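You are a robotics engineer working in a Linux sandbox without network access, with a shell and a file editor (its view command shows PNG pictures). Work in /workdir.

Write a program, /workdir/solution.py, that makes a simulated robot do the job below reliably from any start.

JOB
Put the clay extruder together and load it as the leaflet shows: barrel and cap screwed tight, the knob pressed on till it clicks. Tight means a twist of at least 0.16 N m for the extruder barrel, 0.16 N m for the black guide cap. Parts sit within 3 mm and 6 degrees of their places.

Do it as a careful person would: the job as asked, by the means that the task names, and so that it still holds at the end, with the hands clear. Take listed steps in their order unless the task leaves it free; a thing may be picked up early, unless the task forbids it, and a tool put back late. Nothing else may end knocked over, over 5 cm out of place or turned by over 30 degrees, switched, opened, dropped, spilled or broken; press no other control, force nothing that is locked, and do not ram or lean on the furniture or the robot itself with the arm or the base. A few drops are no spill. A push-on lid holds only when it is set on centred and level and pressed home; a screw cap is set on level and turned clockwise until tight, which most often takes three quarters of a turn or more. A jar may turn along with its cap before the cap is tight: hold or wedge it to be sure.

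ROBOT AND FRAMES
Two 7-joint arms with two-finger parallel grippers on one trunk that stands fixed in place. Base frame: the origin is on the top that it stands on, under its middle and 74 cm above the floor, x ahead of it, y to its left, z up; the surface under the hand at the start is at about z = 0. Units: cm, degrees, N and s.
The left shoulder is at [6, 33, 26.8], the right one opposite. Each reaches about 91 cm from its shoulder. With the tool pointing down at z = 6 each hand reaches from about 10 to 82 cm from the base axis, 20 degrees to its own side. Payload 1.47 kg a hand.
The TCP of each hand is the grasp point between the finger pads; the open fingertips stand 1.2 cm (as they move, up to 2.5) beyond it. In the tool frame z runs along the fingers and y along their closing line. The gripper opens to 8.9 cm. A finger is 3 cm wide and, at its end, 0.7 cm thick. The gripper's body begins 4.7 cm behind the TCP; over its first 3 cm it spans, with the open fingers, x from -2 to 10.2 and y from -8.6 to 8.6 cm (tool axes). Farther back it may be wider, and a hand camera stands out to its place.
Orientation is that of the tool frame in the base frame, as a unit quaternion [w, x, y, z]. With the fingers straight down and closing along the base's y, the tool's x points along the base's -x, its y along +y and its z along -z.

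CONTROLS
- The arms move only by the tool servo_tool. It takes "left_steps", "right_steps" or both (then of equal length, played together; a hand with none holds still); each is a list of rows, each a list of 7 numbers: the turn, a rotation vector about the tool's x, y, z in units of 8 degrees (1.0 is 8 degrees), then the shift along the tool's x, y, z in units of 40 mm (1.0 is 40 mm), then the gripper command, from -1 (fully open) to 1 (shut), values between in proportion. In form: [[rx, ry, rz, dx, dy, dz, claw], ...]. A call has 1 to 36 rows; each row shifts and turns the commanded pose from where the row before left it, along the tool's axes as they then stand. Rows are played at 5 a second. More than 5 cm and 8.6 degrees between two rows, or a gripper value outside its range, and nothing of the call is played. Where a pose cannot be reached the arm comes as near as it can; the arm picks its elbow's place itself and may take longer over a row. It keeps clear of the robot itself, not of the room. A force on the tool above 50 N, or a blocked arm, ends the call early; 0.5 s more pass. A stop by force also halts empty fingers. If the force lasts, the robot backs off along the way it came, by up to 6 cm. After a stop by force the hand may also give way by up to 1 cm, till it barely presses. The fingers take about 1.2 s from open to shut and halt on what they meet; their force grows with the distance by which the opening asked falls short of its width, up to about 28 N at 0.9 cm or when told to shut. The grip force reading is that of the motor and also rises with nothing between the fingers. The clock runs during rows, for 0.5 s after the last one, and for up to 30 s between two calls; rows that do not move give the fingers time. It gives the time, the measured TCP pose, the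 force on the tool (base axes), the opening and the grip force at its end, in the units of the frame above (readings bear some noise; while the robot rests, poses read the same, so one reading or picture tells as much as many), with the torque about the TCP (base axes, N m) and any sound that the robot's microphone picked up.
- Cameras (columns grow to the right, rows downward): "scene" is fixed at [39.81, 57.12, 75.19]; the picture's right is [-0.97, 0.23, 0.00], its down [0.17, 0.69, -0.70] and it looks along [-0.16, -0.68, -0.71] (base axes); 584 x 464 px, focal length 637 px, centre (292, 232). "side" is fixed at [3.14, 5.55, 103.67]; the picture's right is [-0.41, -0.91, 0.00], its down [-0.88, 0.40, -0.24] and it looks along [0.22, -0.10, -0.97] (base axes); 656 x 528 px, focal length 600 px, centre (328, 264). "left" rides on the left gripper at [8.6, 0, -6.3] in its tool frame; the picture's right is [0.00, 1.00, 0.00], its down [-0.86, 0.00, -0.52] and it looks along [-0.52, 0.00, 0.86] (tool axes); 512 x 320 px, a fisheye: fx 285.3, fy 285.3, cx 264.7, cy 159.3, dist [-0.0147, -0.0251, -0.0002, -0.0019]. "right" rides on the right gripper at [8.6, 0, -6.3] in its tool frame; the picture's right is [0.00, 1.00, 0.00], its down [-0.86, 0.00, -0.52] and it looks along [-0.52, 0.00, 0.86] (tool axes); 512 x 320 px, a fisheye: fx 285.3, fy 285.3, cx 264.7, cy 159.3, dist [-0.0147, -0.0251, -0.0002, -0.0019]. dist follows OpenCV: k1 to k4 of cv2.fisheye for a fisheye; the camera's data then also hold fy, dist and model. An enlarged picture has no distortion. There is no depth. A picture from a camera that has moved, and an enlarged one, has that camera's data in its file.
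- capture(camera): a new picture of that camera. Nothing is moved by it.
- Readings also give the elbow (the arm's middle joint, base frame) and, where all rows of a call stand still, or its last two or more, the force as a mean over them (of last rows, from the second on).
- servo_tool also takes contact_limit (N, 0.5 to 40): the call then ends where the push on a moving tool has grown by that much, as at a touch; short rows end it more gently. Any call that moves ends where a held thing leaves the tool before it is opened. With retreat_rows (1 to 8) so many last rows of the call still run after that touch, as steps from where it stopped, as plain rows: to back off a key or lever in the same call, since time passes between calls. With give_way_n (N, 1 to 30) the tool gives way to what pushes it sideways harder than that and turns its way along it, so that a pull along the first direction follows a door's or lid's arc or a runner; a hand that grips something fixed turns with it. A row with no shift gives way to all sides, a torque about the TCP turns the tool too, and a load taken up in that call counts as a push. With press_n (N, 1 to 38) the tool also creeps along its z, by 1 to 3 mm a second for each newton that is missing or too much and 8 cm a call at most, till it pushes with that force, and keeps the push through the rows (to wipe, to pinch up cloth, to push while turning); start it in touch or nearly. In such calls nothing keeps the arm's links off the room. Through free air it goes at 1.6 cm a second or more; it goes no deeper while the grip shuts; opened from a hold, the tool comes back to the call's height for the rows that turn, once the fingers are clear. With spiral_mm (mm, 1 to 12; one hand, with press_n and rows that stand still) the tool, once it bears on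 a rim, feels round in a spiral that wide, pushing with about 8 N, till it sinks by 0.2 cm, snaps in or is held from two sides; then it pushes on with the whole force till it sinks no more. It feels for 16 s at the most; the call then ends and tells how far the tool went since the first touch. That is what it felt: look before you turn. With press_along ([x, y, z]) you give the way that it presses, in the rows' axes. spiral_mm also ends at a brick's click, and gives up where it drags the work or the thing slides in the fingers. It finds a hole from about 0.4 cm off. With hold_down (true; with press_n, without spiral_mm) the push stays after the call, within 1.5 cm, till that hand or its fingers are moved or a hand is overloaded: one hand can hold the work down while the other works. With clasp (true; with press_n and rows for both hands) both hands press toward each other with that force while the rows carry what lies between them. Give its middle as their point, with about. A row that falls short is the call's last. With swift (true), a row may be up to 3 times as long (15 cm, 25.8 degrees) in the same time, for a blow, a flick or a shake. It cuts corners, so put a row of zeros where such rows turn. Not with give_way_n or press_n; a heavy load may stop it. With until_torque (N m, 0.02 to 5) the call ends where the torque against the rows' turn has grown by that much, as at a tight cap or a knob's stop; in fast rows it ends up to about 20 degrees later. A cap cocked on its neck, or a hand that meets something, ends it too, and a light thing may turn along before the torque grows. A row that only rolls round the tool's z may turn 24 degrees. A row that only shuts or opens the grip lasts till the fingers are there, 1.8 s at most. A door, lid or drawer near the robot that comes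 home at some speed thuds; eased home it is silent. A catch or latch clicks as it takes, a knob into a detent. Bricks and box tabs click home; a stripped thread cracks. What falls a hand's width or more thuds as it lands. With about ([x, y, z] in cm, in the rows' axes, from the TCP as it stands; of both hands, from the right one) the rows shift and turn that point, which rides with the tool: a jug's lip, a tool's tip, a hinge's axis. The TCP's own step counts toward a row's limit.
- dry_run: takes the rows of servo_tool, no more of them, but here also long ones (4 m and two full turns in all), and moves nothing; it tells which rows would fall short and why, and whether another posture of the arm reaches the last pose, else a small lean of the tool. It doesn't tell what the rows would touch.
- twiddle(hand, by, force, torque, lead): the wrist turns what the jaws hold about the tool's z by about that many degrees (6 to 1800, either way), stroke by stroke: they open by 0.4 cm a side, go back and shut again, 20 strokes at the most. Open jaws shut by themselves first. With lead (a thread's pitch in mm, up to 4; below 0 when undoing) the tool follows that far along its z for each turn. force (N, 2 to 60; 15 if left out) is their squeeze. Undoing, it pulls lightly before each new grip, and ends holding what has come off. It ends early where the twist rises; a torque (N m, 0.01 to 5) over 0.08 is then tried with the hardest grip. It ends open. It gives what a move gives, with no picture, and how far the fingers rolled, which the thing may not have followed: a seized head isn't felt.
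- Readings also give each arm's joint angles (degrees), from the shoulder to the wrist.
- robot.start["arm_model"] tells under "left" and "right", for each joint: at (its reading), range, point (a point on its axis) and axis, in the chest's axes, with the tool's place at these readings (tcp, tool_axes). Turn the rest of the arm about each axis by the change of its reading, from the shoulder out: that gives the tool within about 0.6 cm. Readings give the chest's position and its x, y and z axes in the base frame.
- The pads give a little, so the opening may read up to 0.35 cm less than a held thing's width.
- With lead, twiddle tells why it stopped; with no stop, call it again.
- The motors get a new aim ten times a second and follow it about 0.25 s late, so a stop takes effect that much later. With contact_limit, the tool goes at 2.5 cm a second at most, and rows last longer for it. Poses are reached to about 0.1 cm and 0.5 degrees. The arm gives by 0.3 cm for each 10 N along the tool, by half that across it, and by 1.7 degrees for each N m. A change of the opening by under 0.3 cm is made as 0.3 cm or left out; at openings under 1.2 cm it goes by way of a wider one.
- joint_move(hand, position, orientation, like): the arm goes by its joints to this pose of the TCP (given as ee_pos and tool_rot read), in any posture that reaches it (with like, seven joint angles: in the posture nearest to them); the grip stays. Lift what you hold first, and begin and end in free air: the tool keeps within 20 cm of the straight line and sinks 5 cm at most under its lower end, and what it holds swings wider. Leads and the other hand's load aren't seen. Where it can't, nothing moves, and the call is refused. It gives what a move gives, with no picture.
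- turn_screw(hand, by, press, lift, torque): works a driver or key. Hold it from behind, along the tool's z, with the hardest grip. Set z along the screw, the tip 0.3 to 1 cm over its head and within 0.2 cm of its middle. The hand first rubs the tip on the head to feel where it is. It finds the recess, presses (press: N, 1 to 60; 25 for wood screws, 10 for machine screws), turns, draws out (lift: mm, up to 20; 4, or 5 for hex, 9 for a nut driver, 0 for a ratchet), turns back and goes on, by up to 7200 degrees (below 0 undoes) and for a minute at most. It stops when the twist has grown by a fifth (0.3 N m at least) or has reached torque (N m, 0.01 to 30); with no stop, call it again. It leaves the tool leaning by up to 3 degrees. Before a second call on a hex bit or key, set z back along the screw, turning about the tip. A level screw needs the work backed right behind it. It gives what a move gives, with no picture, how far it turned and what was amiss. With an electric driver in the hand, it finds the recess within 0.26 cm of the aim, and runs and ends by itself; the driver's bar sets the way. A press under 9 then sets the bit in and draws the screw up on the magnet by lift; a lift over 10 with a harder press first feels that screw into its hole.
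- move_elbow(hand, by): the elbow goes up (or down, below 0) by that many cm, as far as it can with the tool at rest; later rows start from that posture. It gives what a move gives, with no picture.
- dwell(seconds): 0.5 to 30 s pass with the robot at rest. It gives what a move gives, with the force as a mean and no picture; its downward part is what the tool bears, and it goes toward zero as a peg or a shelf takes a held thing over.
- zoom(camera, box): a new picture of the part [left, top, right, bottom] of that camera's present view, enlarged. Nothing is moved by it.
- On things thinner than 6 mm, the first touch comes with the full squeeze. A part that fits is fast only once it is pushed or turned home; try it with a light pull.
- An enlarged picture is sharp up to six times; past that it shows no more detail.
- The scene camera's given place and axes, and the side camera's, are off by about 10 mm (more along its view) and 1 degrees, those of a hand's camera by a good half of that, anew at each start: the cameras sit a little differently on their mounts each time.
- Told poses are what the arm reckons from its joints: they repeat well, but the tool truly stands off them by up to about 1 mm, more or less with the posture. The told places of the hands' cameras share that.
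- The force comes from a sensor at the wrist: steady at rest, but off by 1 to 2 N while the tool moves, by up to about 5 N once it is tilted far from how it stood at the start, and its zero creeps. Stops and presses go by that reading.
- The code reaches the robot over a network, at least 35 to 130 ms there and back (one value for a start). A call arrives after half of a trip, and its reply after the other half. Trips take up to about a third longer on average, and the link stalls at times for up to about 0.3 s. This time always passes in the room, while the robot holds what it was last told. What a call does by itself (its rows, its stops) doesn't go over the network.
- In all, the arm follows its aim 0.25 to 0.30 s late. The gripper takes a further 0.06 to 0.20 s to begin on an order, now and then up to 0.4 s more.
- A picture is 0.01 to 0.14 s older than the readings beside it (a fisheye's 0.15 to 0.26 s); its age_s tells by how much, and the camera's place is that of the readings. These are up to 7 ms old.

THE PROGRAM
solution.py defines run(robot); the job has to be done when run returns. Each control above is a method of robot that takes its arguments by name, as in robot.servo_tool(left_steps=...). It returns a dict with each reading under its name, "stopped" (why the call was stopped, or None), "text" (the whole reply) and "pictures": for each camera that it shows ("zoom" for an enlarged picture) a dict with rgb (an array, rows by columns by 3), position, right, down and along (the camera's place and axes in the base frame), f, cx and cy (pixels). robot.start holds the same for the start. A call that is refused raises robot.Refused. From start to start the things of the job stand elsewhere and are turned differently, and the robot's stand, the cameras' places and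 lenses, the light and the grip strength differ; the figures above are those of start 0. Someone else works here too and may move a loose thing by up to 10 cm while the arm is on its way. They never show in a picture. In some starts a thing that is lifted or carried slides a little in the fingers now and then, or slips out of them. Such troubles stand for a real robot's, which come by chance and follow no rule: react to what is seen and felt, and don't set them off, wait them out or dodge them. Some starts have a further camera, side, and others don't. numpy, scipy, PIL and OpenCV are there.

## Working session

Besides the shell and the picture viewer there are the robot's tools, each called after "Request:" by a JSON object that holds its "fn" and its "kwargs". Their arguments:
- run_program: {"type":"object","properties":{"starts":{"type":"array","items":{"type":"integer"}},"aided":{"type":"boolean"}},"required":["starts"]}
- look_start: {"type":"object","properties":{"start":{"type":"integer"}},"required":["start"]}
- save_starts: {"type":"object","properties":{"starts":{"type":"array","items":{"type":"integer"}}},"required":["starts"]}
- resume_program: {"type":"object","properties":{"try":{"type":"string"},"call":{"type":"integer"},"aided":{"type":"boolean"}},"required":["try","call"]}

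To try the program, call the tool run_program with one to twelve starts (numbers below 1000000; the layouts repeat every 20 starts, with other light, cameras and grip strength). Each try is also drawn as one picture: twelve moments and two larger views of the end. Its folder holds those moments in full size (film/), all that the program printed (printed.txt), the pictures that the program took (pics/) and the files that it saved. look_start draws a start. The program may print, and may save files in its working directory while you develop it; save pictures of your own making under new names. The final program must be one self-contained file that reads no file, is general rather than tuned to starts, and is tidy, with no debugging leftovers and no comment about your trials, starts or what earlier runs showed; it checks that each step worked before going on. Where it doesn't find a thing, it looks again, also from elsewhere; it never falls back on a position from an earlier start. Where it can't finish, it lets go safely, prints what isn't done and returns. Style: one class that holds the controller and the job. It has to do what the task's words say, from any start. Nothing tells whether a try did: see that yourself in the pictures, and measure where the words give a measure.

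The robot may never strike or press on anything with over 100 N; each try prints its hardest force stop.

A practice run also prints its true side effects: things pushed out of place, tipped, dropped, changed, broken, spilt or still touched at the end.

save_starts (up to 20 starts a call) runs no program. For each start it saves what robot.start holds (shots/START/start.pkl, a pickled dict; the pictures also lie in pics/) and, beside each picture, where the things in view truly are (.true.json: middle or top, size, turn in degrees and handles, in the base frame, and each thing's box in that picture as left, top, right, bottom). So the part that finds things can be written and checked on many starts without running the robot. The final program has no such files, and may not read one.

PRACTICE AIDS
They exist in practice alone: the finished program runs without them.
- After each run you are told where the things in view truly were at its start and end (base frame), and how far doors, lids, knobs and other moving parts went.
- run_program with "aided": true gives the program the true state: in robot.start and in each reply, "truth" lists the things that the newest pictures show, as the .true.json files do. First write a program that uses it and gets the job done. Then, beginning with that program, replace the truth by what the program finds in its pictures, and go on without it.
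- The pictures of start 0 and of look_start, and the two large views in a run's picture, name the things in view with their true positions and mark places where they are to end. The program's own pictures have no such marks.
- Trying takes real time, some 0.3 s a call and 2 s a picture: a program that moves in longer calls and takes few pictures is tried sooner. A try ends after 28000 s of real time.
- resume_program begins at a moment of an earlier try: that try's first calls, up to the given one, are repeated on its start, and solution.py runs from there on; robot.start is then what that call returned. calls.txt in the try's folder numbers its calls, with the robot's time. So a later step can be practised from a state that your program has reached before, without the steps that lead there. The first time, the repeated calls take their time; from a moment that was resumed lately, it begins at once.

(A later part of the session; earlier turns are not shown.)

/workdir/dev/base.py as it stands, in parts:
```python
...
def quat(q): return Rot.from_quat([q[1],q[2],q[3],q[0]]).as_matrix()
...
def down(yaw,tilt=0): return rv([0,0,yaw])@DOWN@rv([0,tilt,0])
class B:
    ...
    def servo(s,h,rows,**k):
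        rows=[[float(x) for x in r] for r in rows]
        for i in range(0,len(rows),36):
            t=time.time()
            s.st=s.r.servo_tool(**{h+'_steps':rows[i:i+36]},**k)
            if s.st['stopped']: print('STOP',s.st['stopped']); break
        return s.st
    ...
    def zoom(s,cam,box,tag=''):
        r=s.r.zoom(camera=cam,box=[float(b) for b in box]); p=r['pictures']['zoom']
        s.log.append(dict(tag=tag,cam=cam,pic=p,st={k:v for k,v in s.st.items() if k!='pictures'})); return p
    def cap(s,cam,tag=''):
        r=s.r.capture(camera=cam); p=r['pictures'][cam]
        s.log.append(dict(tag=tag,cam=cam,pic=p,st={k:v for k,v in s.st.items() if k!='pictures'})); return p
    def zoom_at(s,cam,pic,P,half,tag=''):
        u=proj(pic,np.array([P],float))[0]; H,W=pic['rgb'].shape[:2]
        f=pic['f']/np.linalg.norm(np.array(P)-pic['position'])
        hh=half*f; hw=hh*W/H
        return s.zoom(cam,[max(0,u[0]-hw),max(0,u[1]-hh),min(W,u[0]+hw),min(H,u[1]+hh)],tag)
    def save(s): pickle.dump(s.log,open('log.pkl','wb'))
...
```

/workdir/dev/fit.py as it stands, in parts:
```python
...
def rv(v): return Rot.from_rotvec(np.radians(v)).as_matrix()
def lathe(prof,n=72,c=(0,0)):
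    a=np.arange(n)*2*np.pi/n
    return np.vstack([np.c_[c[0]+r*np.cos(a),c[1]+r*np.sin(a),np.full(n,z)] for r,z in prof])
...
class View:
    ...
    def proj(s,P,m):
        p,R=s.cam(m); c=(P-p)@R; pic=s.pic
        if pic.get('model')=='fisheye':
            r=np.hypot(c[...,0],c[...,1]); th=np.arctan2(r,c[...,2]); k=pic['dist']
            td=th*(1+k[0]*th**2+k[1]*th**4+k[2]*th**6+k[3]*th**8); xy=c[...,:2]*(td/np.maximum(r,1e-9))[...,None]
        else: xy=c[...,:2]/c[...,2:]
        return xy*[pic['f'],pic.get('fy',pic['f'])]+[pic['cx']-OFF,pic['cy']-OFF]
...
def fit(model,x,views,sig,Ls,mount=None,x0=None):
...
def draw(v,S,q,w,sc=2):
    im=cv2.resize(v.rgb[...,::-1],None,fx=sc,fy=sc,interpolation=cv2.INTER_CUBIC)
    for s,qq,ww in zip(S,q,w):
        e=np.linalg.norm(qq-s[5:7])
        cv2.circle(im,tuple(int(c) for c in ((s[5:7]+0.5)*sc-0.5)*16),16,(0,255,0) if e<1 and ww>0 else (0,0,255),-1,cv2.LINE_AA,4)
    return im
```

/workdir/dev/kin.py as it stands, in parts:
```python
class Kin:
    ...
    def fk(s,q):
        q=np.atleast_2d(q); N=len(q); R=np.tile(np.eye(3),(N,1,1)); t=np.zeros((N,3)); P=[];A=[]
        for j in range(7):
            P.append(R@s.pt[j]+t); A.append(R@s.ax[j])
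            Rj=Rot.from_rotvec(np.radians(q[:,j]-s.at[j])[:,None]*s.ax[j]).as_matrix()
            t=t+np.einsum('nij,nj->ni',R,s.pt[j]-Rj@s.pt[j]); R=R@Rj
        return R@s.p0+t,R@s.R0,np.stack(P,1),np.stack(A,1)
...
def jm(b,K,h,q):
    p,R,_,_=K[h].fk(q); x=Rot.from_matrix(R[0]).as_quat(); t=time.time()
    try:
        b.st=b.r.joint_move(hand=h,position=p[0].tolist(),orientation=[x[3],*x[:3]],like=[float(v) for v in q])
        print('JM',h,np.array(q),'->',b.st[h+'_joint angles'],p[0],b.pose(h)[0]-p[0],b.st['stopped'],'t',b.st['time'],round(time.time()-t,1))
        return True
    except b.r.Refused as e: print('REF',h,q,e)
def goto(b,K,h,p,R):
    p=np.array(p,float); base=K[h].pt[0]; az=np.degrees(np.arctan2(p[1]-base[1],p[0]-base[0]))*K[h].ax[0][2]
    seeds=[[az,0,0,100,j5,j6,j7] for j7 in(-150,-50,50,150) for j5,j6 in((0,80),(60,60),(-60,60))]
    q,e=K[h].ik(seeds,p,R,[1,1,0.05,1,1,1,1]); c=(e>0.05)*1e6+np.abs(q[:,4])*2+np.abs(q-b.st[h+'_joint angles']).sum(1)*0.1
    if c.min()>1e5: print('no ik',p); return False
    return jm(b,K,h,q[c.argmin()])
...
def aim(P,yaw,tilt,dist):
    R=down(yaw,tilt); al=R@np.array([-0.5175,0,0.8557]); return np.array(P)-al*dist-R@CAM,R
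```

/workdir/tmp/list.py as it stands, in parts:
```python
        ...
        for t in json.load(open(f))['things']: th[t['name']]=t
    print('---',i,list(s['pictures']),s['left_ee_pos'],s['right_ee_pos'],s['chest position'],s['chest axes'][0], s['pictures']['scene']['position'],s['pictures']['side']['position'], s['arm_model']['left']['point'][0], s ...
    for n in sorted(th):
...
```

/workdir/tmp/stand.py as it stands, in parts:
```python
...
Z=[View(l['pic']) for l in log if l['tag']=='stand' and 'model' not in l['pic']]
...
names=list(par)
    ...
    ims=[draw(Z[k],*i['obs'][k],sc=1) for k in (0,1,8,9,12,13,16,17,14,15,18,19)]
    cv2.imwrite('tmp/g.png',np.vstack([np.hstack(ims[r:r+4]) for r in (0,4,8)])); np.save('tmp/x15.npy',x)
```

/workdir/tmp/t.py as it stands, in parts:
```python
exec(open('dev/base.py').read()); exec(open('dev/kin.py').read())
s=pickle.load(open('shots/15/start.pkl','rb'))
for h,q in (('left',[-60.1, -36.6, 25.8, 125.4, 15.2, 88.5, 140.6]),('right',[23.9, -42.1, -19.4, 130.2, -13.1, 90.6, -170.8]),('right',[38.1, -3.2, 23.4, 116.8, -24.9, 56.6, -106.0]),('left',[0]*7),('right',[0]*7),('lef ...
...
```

View /workdir/tmp/g.png

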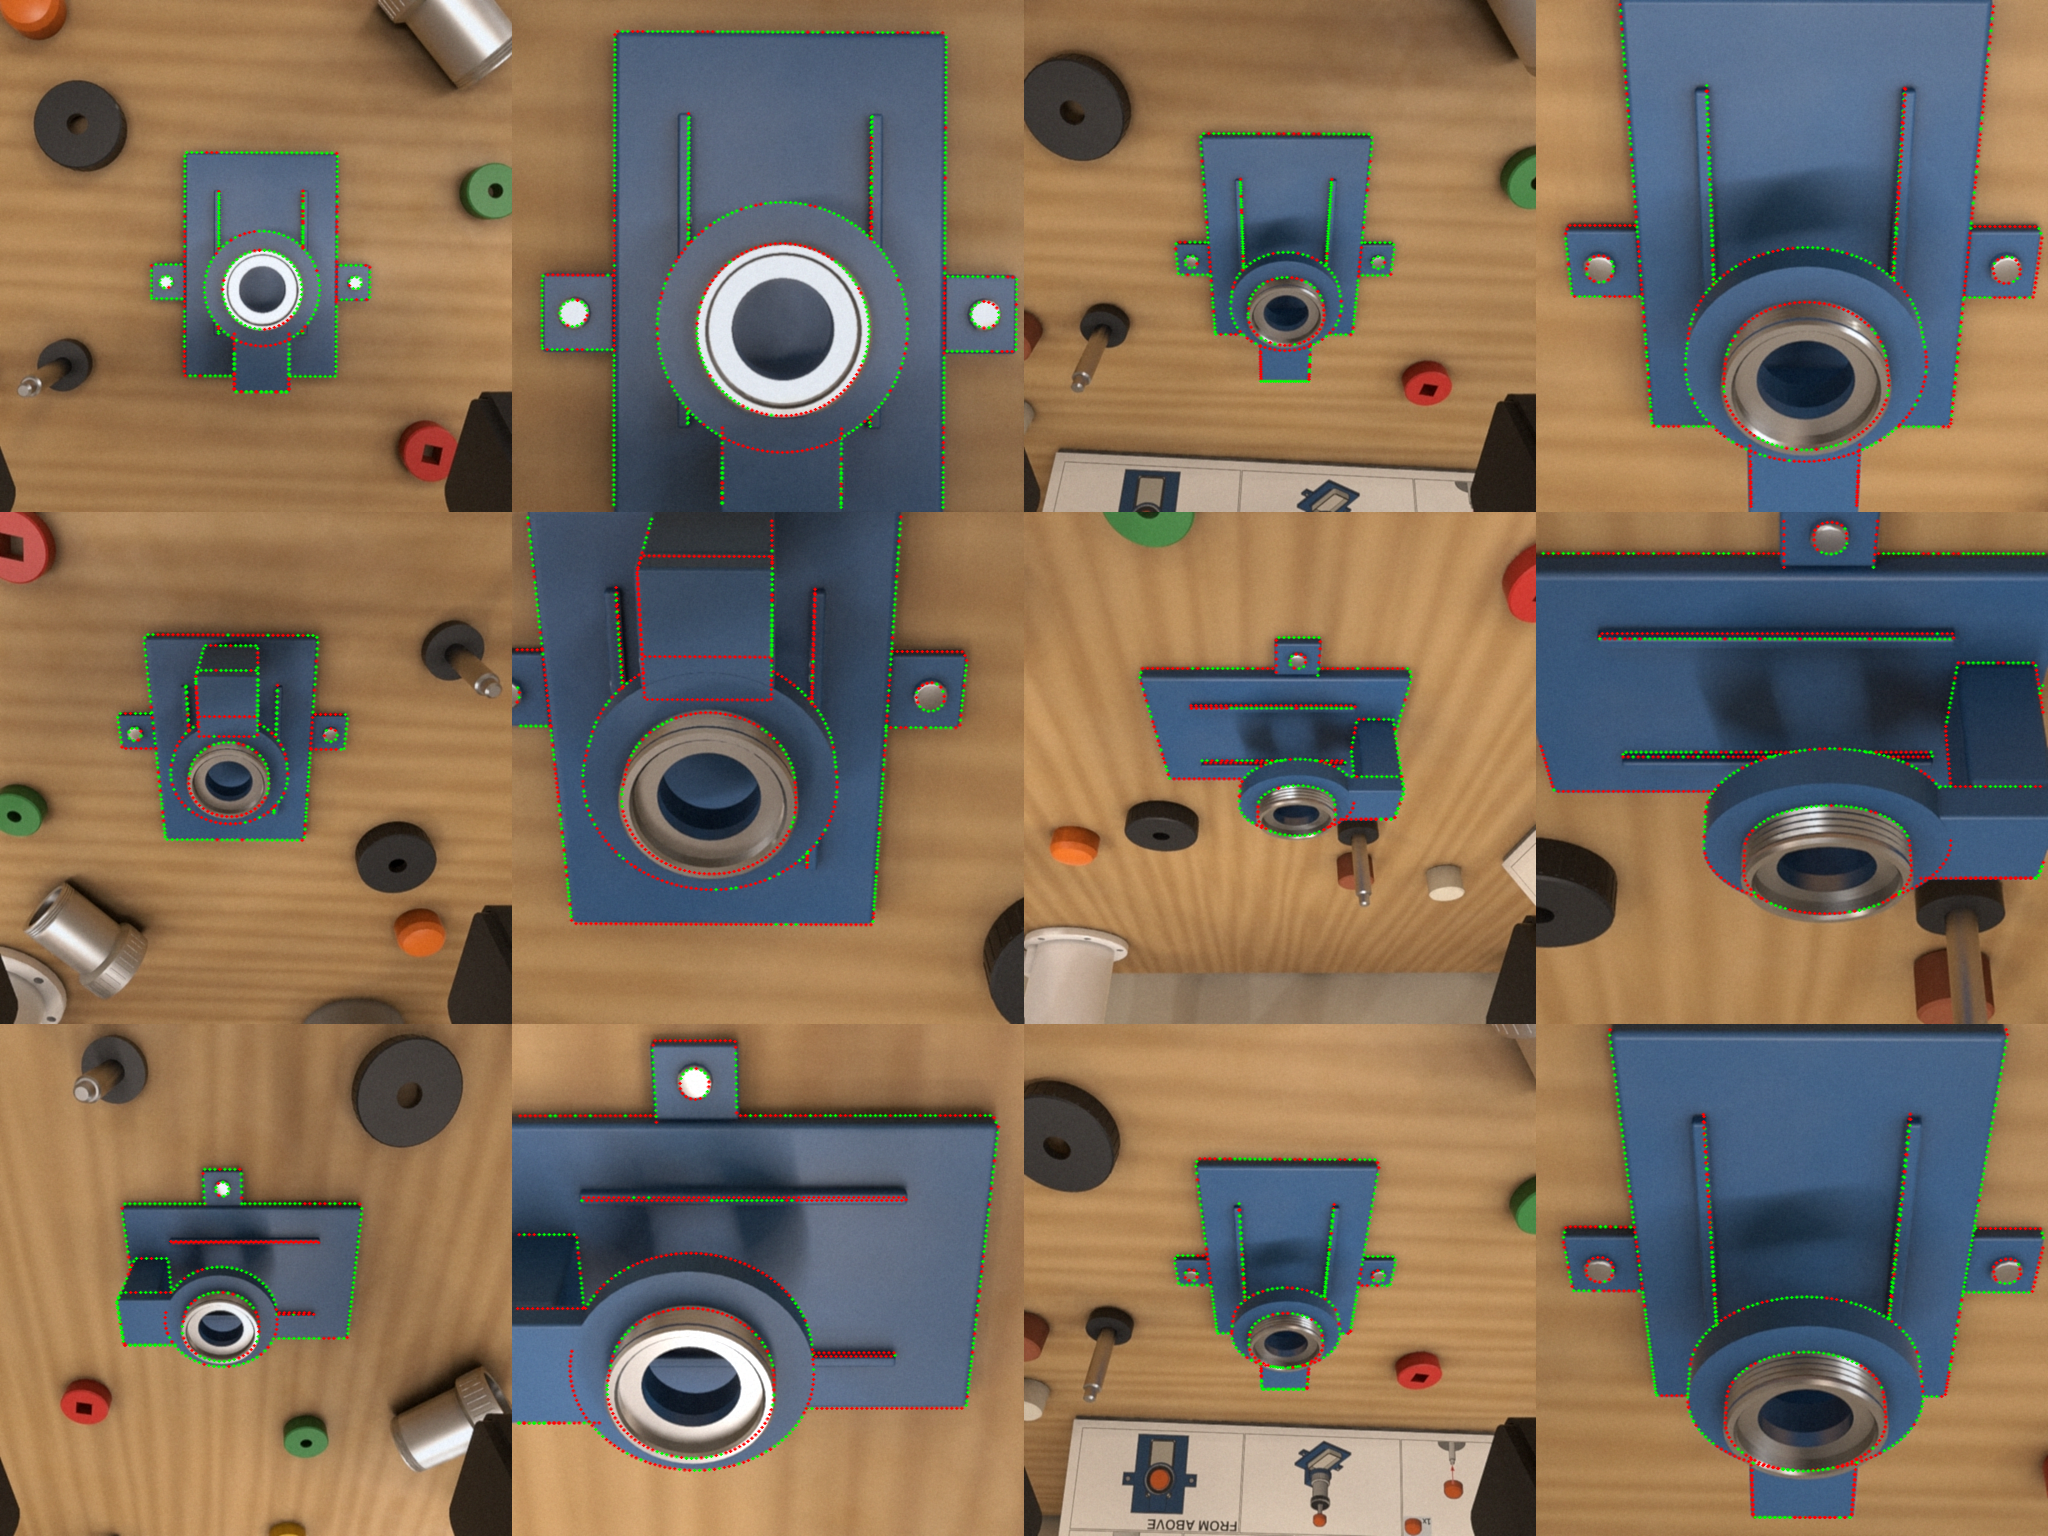

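```bash
cd /workdir; cat > tmp/stand2.py <<'E'
import sys; sys.path.insert(0,'dev'); sys.path.insert(0,'tmp')
from fit import *
import stand
from stand import Z,names,log
x=np.load('tmp/x15.npy'); sig=stand.sig.copy()
def setp(**k):
    for a,b in k.items(): x[6+names.index(a)]=b
setp(cz=6.8,cr=2.2,rw=.15,ry=2.85,rh=1.1)
for a in('rw',): sig[6+names.index(a)]=0
n=len(x)
def model(X,vi):
    P,m=stand.model(X[:n],vi); return P,m+X[n+6*(vi//2):n+6*(vi//2)+6]
X=np.r_[x,np.zeros(60)]; S=np.r_[sig,np.tile([.05]*3+[.08]*3,10)]
X,i=fit(model,X,Z,S,[4,3,2,2,2])
print(X[:6],dict(zip(names,np.round(X[6:n],3).tolist()))); print(np.median(np.abs(i['e']))); print(X[n:].reshape(-1,6))
np.save('tmp/X15.npy',X)
# rectified look at the collar and side
def overlay(k,curves):
    v=Z[k]; m=model(X,k)[1]; im=cv2.resize(v.rgb[...,::-1],None,fx=4,fy=4,interpolation=cv2.INTER_CUBIC)
    for c in curves:
        u=(v.proj(lathe([c],60)+[X[6],X[7],0],m)+.5)*4-.5
        for q in u: cv2.circle(im,tuple(int(a) for a in q*16),20,(0,255,0),-1,cv2.LINE_AA,4)
    c=((v.proj(np.array([X[6],X[7],6.4]),m)+.5)*4).astype(int); return cv2.getRectSubPix(im,(480,480),(float(c[0]),float(c[1])))
cv2.imwrite('tmp/g.png',np.hstack([overlay(k,[(2.2,6.8),(1.9,6.8),(1.3,6.3),(1.9,6.3)]) for k in (1,9,13,17)]))
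E
python3 tmp/stand2.py | tail -13
cat > tmp/parts.py <<'E'
import sys; sys.path.insert(0,'dev')
from fit import *
log=pickle.load(open('runs/005_start15/log.pkl','rb')); m0=np.load('tmp/X15.npy')[:6]
def rbox(a,b,r,zs):
    t=np.linspace(0,np.pi/2,7); o=[]
    for d,z in zs:
        for k,(sx,sy) in enumerate(((1,1),(-1,1),(-1,-1),(1,-1))):
            o.append(np.c_[sx*(a-r)+(r-d)*np.cos(t+k*np.pi/2),sy*(b-r)+(r-d)*np.sin(t+k*np.pi/2),np.full(7,z)])
    return np.vstack(o)
M={'red die':((43.5,22.1),[1.8,1.4,.08],lambda p:[lathe([(p[0]-p[2],0),(p[0],p[2]),(p[0],p[1]-p[2]),(p[0]-p[2],p[1])])]),
'brown clay plug':((38.4,-8.3),[1.6,2.4,.15],lambda p:[lathe([(p[0]-p[2],0),(p[0],p[2]),(p[0],p[1]-p[2]),(p[0]-p[2],p[1])])]),
'black guide cap':((22.4,-.7),[2.78,1.6,.05],lambda p:[lathe([(p[0]-p[2],0),(p[0],p[2]),(p[0],p[1]-p[2]),(p[0]-p[2],p[1])])]),
'orange palm knob':((14.6,-3.8),[1.9,1.4,1.6,1.9,2.2,.1],lambda p:[lathe([(p[0]-p[5],0),(p[0],p[5]),(p[0],p[1]),(p[2],p[3]),(p[2]/2,(p[3]+3*p[4])/4),(.1,p[4])])]),
'plunger':((38,-1.8),[1.65,1.0,.6,5.9,.4,6.8],lambda p:[lathe([(p[0]-.08,0),(p[0],.08),(p[0],p[1])]),lathe([(p[2],p[1]),(p[2],p[3]-.08),(p[2]-.08,p[3])]),lathe([(p[4],p[3]),(p[4],p[5]-.1),(p[4]-.1,p[5])])]),
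'catch dish':((47.6,44.4),[2.5,5.5,.6,1.8,-65,.05],lambda p:[rbox(p[0],p[1],p[2],[(p[5],0),(0,.2),(0,p[3]-.05),(.05,p[3])])@rv([0,0,p[4]]).T]),
'extruder barrel':((15.9,22.6),[2.7,2.2,2.0,2.6,8,41,2.1,7.2],lambda p:[(V-[0,0,4])@(rv([0,0,p[5]])@rv([0,95,0])).T+[0,0,2.5] for V in (lathe([(p[0]-.1,0),(p[0],.1),(p[0],p[2]),(p[1],p[3])]),lathe([(p[1],p[3]),(p[1],p[7]),(p[6],p[4])]))])}
ims=[]
for n,(c,p,f) in M.items():
    V=[View(l['pic']) for l in log if l['tag']==n and 'model' not in l['pic']]
    def model(x,vi): return [P+[x[0],x[1],0] for P in f(x[2:2+len(p)])],m0+np.r_[x[2+len(p)+3*vi:5+len(p)+3*vi],0,0,0]
    x=np.r_[c,p,np.zeros(3*len(V))]; s=np.r_[.5,.5,np.zeros(len(p)),[.03]*3*len(V)]
    x,i=fit(model,x,V,s,[10,6,4]); s[2:2+len(p)]=.2
    x,i=fit(model,x,V,s,[8,6,4,3,2]); print(n,x[:2]-c,x[2:2+len(p)],np.median(np.abs(i['e'])))
    ims+=[draw(v,*o,sc=1)[100:420,96:416] if n!='extruder barrel' else draw(v,*o,sc=1)[110:430,80:400] for v,o in zip(V,i['obs'])]
cv2.imwrite('tmp/g2.png',np.vstack([np.hstack(ims[:6]),np.hstack(ims[6:12]),cv2.imread('tmp/g.png')]))
E
python3 tmp/parts.py
```

```text
[511, 1111, 512, 1113, 512, 1111, 512, 1112, 512, 1113, 510, 1108, 512, 1111, 511, 1112, 550, 1183, 511, 1111] 252.9
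[ 0.423 -0.139  0.748  0.317  0.225 -0.078] {'x': 32.467, 'y': 10.918, 'z': 0.0, 'yaw': 0.031, 'x0': -8.5, 'x1': 6.193, 'w': 4.99, 'h': 0.772, 'tw': 7.191, 'tx': 1.12, 'th': 0.636, 'by': 6.212, 'br': 0.398, 'bh': 0.894, 'px0': 3.659, 'px1': 5.789, 'pw': 1.53, 'R': 3.208, 'rz0': 4.851, 'rz1': 5.835, 'cr': 2.13, 'cz': 6.899, 'hr': 1.3, 'hz': 5.8, 'ry': 2.845, 'rx0': -6.026, 'rx1': 3.418, 'rh': 1.086, 'rw': 0.15}
0.192158195038602
[[-0.009 -0.011  0.007  0.008  0.003 -0.   ]
 [ 0.001 -0.    -0.006  0.012  0.009  0.004]
 [ 0.006  0.013  0.004 -0.016 -0.011 -0.006]
 [-0.013 -0.013  0.025 -0.006 -0.023 -0.003]
 [ 0.004  0.006 -0.004 -0.01   0.016  0.015]
 [-0.001 -0.014 -0.023  0.031  0.003 -0.001]
 [ 0.006  0.012 -0.003 -0.016 -0.012  0.004]
 [-0.005  0.008 -0.005 -0.011 -0.006 -0.003]
 [ 0.01  -0.004  0.004  0.015  0.018 -0.01 ]
 [ 0.001  0.003 -0.    -0.008  0.004  0.001]]
red die [-0.023 -0.048] [1.802 1.436 0.111] 0.20637820962762654
brown clay plug [-0.015 -0.033] [1.597 2.487 0.123] 0.07963241371800829
black guide cap [-0.039 -0.054] [2.799 1.603 0.053] 0.09015263752503073
orange palm knob [-0.048 -0.094] [1.902 1.48  1.622 1.967 2.2   0.095] 0.07079910387747465
plunger [-0.056 -0.148] [1.653 1.077 0.605 5.921 0.399 6.783] 0.09717769482251734
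catch dish [ 0.018 -0.064] [  2.494   5.505   0.575   1.807 -64.927   0.136] 0.09251096449395593
extruder barrel [-0.189 -0.095] [ 2.699  2.209  2.042  2.499  8.037 41.016  2.122  7.2  ] 0.2842117487231288
```

View /workdir/tmp/g2.png

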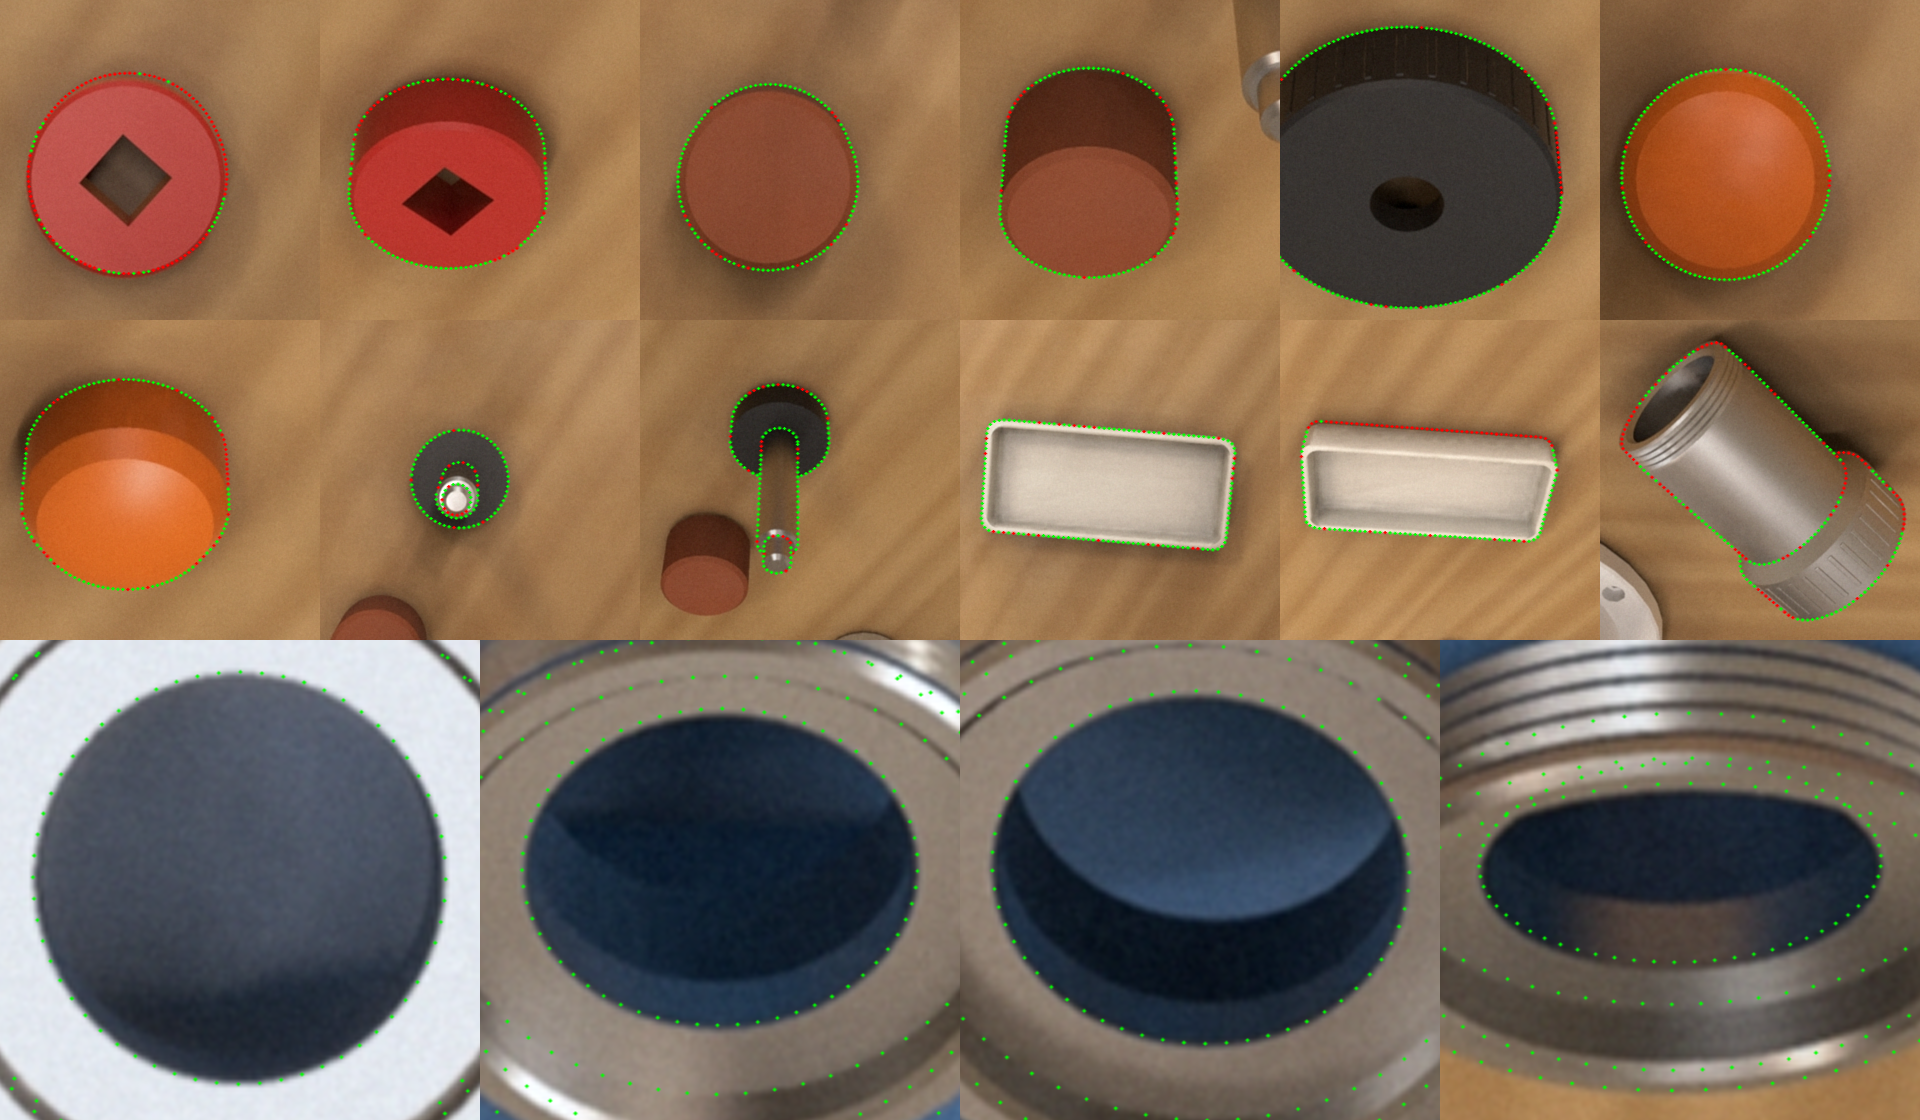

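```bash
cd /workdir; sed -i "s/^        print('JM'.*/        if b.st['stopped']: print('JM',b.st['stopped'])/" dev/kin.py; cat > dev/p4.py <<'E'
def run(robot):
    b=B(robot); K={h:Kin(robot.start,h) for h in('left','right')}
    goto(b,K,'left',[38,38,30],down(0))
    P=np.array([33,-15,30.])
    goto(b,K,'right',P,down(0))
    p,R=aim(P+[0,0,5],-90,-50,50); goto(b,K,'left',p,R)
    def shot(tag):
        b.st=robot.dwell(seconds=0.6); pic=b.cap('left','x'); b.zoom_at('left',pic,P+[0,0,6],10,tag)
    shot('side')
    goto(b,K,'right',P,down(90))
    for c in (-1,-0.2,0.4,1):
        b.servo('right',[[0,0,0,0,0,0,c]]*8); print(c,b.st['right_opening']); shot('front')
    b.save()
E
cat dev/base.py dev/kin.py dev/p4.py > solution.py
```

```text
(no output)
```

Request:
{"fn": "run_program", "kwargs": {"starts": [15], "aided": true}}

```text
start 15: the program ran to its end; ended at 29 s after 23 calls; force stops 0; side effects: none; picture: runs/006_start15/film.png
truly, at the start (base frame, cm): catch dish middle [47.6, 44.4, 0.9], turned -65.0 degrees; red die middle [43.5, 22.1, 0.7], turned 168.0 degrees; brown clay plug middle [38.4, -8.3, 1.2], turned 73.0 degrees; white clay plug middle [47.2, -11.0, 1.2], turned -122.0 degrees; plunger middle [38.0, -1.8, 3.4], turned 174.0 degrees; extruder barrel middle [15.9, 22.6, 2.5], turned 41.0 degrees; black guide cap middle [22.4, -0.7, 0.8], turned -114.0 degrees; orange palm knob middle [14.6, -3.8, 1.1], turned -121.0 degrees; yellow die middle [27.5, 40.0, 0.7], turned -90.0 degrees; green die middle [26.5, 26.0, 0.7], turned -90.0 degrees; clay extruder leaflet middle [63.0, 11.8, 13.3], turned -94.0 degrees
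truly, at the end (base frame, cm): catch dish middle [47.6, 44.4, 0.9], turned -65.0 degrees; red die middle [43.5, 22.1, 0.7], turned 168.0 degrees; brown clay plug middle [38.4, -8.3, 1.2], turned 73.0 degrees; white clay plug middle [47.2, -11.0, 1.2], turned -122.0 degrees; plunger middle [38.0, -1.8, 3.4], turned 174.0 degrees; extruder barrel middle [15.9, 22.6, 2.5], turned 41.0 degrees; black guide cap middle [22.4, -0.7, 0.8], turned -114.0 degrees; orange palm knob middle [14.6, -3.8, 1.1], turned -121.0 degrees
-1 8.88
-0.2 5.28
0.4 2.67
1 0.0
```

```bash
cd /workdir; cat > tmp/hand.py <<'E'
import sys,glob; sys.path.insert(0,'dev')
from fit import *
exec(open('dev/base.py').read())
log=pickle.load(open(glob.glob('runs/006*/log.pkl')[0],'rb')); m=np.load('tmp/X15.npy')[:6]
ims=[]
for l in log:
    if l['tag']=='x': continue
    v=View(l['pic']); p=np.array(l['st']['right_ee_pos']); R=quat(l['st']['right_tool_rot'])
    a,z=np.meshgrid(np.arange(-12,12,1/20),np.arange(-26,4,1/20)); o=np.zeros_like(a)
    T=np.stack([a,o,z] if l['tag']=='side' else [o,a,z],-1)
    u=v.proj(T@R.T+p,m).astype(np.float32); im=cv2.remap(v.rgb[...,::-1].copy(),u[...,0],u[...,1],cv2.INTER_CUBIC)
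    im=(255*(im/255.)**0.6).astype(np.uint8)
    for k in range(-12,12,2): cv2.line(im,((k+12)*20,0),((k+12)*20,600),(0,200,0) if k else (0,0,255),1); cv2.putText(im,str(k),((k+12)*20,595),0,.4,(255,0,0))
    for k in range(-26,4,2): cv2.line(im,(0,(k+26)*20),(480,(k+26)*20),(0,200,0) if k else (0,0,255),1); cv2.putText(im,str(k),(0,(k+26)*20),0,.4,(255,0,0))
    ims.append(im)
cv2.imwrite('tmp/g.png',np.hstack([ims[i] for i in (0,1,2,4)]))
E
python3 tmp/hand.py
```

```text
(no output)
```

View /workdir/tmp/g.png

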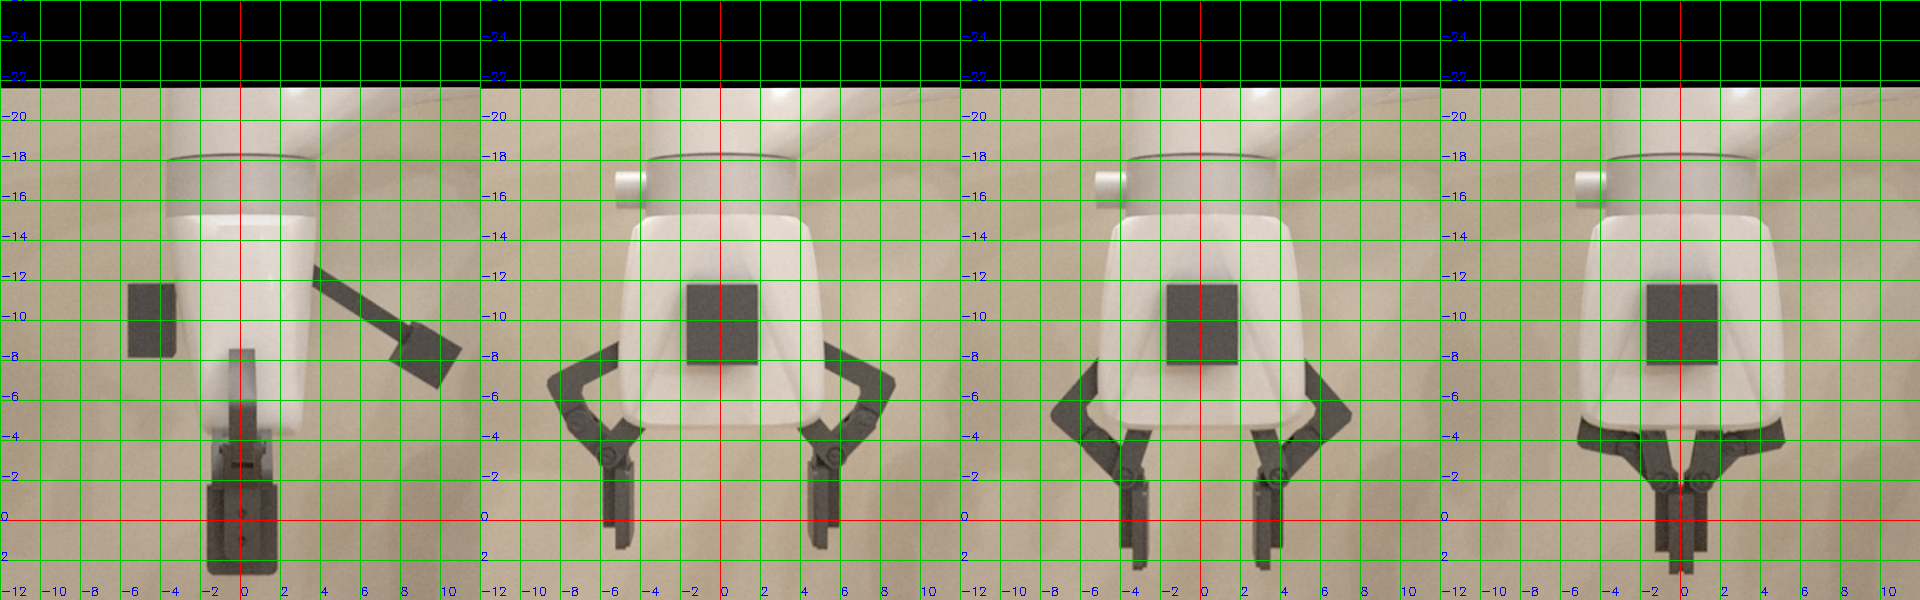

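```bash
cd /workdir; cat > tmp/arm.py <<'E'
import sys,glob; sys.path.insert(0,'dev')
from fit import *
exec(open('dev/base.py').read()); exec(open('dev/kin.py').read())
# spheres: link (number of joints before it), centre with all joints at zero (from the foot), radius
def chain(l,a,b,r,n): return [(l,*(np.array(a)+(np.array(b)-np.array(a))*t),r) for t in np.linspace(0,1,n)]
SP=np.array(chain(0,(0,0,2),(0,0,20),5.2,5)+chain(1,(0,-1,26.8),(0,7.5,26.8),5.5,3)+chain(2,(0,7.5,32),(0,0,44),5.5,3)+chain(3,(0,0,49),(5.25,0,56),5.3,2)
  +chain(4,(5.25,-6.5,56),(-2.5,-5,65),5,3)+chain(4,(-2.5,0,70),(-2.5,0,76),4.8,2)+chain(5,(-2.5,-3,82),(-2.5,-6,90.3),4.4,3)+chain(6,(-2.5,0,90.3),(-10.1,0,93),4.6,3))
def spheres(K,q):
    out=[]
    for l in range(7):
        qq=np.r_[q[:l],np.zeros(7-l)]; p,R,_,_=K.fk(qq); p0,R0,_,_=K.fk(np.zeros(7)); T=R[0]@R0[0].T
        s=SP[SP[:,0]==l]; out.append(np.c_[(s[:,1:4]+[*K.pt[0][:2],0]-p0[0])@T.T+p[0],s[:,4]])
    return np.vstack(out)
MAST=np.array([[0,0,2.5,5.2],[0,0,7,4.5],[5,0,11.5,2],[-8,0,11.5,3]]+[[-.13*(z-12),0,z,2] for z in range(14,100,8)])
ims=[]
for n,c in ((1,'scene'),(18,'side'),(13,'side'),(3,'scene'),(0,'side'),(14,'side')):
    s=pickle.load(open(f'shots/{n}/start.pkl','rb')); pic=s['pictures'][c]; im=cv2.resize(pic['rgb'][...,::-1],None,fx=1,fy=1).copy()
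    for S in [spheres(Kin(s,h),np.array(s[h+'_joint angles'])) for h in('left','right')]+[MAST]:
        u=proj(pic,S[:,:3]); r=S[:,3]*pic['f']/((S[:,:3]-pic['position'])@pic['along'])
        for a,b in zip(u,r): cv2.circle(im,(int(a[0]),int(a[1])),int(abs(b)),(255,0,0),1,cv2.LINE_AA)
    ims.append(cv2.resize(im,(656,528)))
cv2.imwrite('tmp/g.png',np.vstack([np.hstack(ims[:3]),np.hstack(ims[3:])]))
E
python3 tmp/arm.py
```

```text
(no output)
```

View /workdir/tmp/g.png

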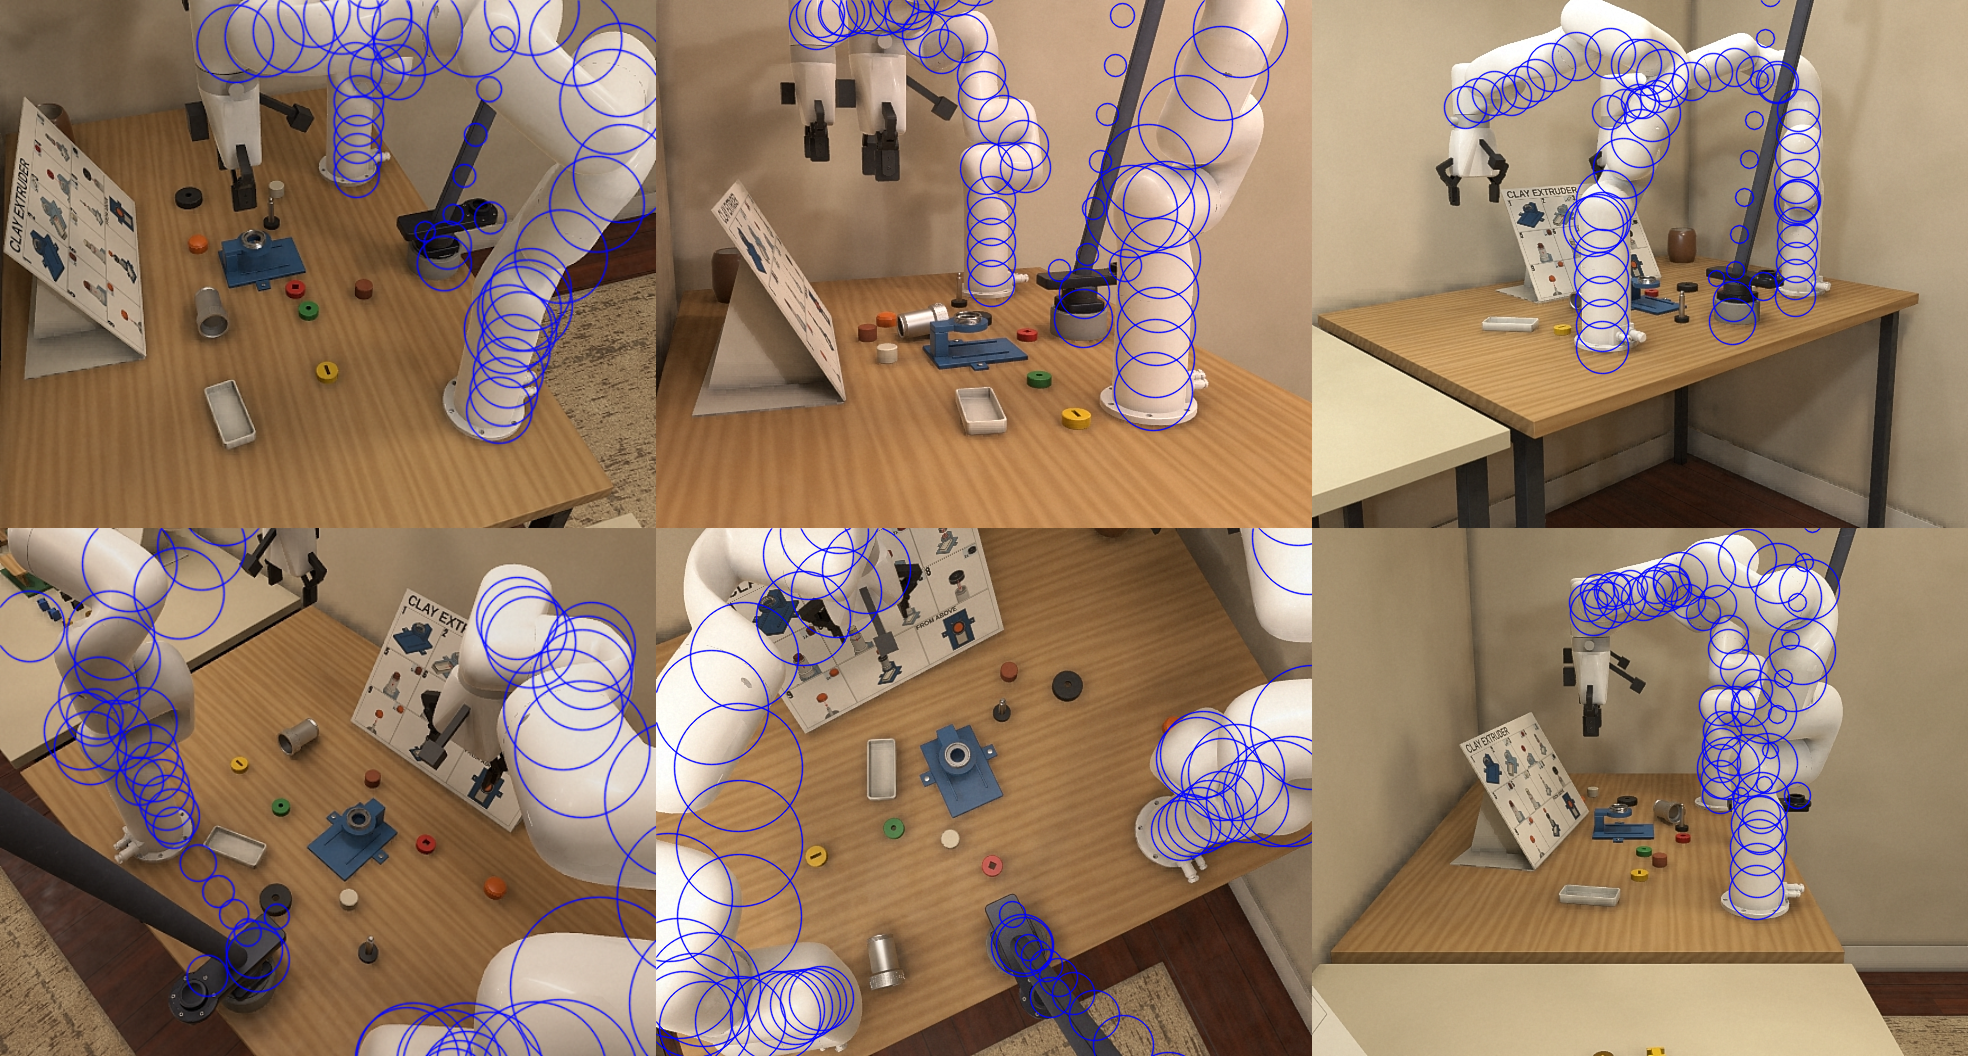

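```bash
cd /workdir; cat > dev/p5.py <<'E'
def run(robot):
    b=B(robot); K={h:Kin(robot.start,h) for h in('left','right')}
    goto(b,K,'left',[38,38,35],down(0))
    jm(b,K,'right',[0,-20,0,70,0,60,-150]); jm(b,K,'right',[0,-10,0,30,0,30,-100])
    p,R=aim([6,-33,55],-110,-58.8,75); goto(b,K,'left',p,R)
    def shot(tag):
        b.st=robot.dwell(seconds=0.6); pic=b.cap('left',tag); b.zoom('left',[100,0,420,320],tag+'z')
    shot('arm')
    for j1 in (20,70,110,160):
        jm(b,K,'right',[j1,-5,0,20,0,20,-100]); shot('arm')
    jm(b,K,'right',[90,-5,0,20,0,20,-100]);jm(b,K,'right',[20,-5,0,20,0,20,-100])
    p,R=aim([0,0,25],-125,-45,45); goto(b,K,'left',p,R); shot('mast')
    p,R=aim([0,0,10],-180,20,45); goto(b,K,'left',p,R); shot('mast')
    b.save()
E
cat dev/base.py dev/kin.py dev/p5.py > solution.py
```

```text
(no output)
```

Request:
{"fn": "run_program", "kwargs": {"starts": [15], "aided": true}}

```text
start 15: the program ran to its end; ended at 34 s after 33 calls; force stops 0; side effects: none; picture: runs/007_start15/film.png
truly, at the start (base frame, cm): catch dish middle [47.6, 44.4, 0.9], turned -65.0 degrees; red die middle [43.5, 22.1, 0.7], turned 168.0 degrees; brown clay plug middle [38.4, -8.3, 1.2], turned 73.0 degrees; white clay plug middle [47.2, -11.0, 1.2], turned -122.0 degrees; plunger middle [38.0, -1.8, 3.4], turned 174.0 degrees; extruder barrel middle [15.9, 22.6, 2.5], turned 41.0 degrees; black guide cap middle [22.4, -0.7, 0.8], turned -114.0 degrees; orange palm knob middle [14.6, -3.8, 1.1], turned -121.0 degrees; yellow die middle [27.5, 40.0, 0.7], turned -90.0 degrees; green die middle [26.5, 26.0, 0.7], turned -90.0 degrees; clay extruder leaflet middle [63.0, 11.8, 13.3], turned -94.0 degrees
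truly, at the end (base frame, cm): catch dish middle [47.6, 44.4, 0.9], turned -65.0 degrees; red die middle [43.5, 22.1, 0.7], turned 168.0 degrees; brown clay plug middle [38.4, -8.3, 1.2], turned 73.0 degrees; white clay plug middle [47.2, -11.0, 1.2], turned -122.0 degrees; plunger middle [38.0, -1.8, 3.4], turned 174.0 degrees; extruder barrel middle [15.9, 22.6, 2.5], turned 41.0 degrees; black guide cap middle [22.4, -0.7, 0.8], turned -114.0 degrees; orange palm knob middle [14.6, -3.8, 1.1], turned -121.0 degrees
```

```bash
cd /workdir; cat > tmp/arm2.py <<'E'
import sys,glob; sys.path.insert(0,'dev')
from fit import *
exec(open('dev/base.py').read()); exec(open('dev/kin.py').read())
src=open('tmp/arm.py').read(); exec(src[src.index('# spheres'):src.index('ims=[]')])
log=pickle.load(open(glob.glob('runs/007*/log.pkl')[0],'rb')); m=np.load('tmp/X15.npy')[:6]
K=Kin(pickle.load(open('shots/15/start.pkl','rb')),'right')
ims=[]
for l in log:
    if l['tag'] not in('armz','mastz'): continue
    v=View(l['pic']); im=cv2.resize(v.rgb[...,::-1],None,fx=1.5,fy=1.5); print(l['st']['right_joint angles'],v.p)
    S=np.vstack([spheres(K,np.array(l['st']['right_joint angles'])),MAST])
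    u=v.proj(S[:,:3],m)*1.5; r=S[:,3]*v.pic['f']/((S[:,:3]-v.p)@v.R[:,2])*1.5
    for a,b in zip(u,r):
        if 0<b<300: cv2.circle(im,(int(a[0]),int(a[1])),int(abs(b)),(255,0,0),1,cv2.LINE_AA)
    ims.append(im[::-1,::-1][:,220:540] if l['tag']=='armz' else im[:,140:620])
cv2.imwrite('tmp/g.png',np.hstack(ims[1:]))
E
python3 tmp/arm2.py
```

```text
[-4.3, -9.6, 1.9, 29.3, 3.4, 30.4, -101.1] [31.57 37.5  55.07]
[4.5, -4.0, 9.5, 18.2, 8.4, 20.7, -102.6] [31.61 37.45 55.03]
[26.0, -4.7, 24.9, 18.0, 25.4, 21.3, -106.8] [31.61 37.44 55.03]
[55.6, -5.5, 27.9, 18.1, 34.7, 22.1, -109.1] [31.61 37.44 55.03]
[100.9, -6.3, 28.2, 18.6, 40.5, 22.6, -110.5] [31.61 37.44 55.03]
[42.8, -4.9, -13.1, 19.3, -12.7, 20.5, -96.7] [24.99 35.78 35.76]
[42.8, -4.9, -13.1, 19.3, -12.7, 20.5, -96.7] [ 8.69 -0.05 54.18]
```

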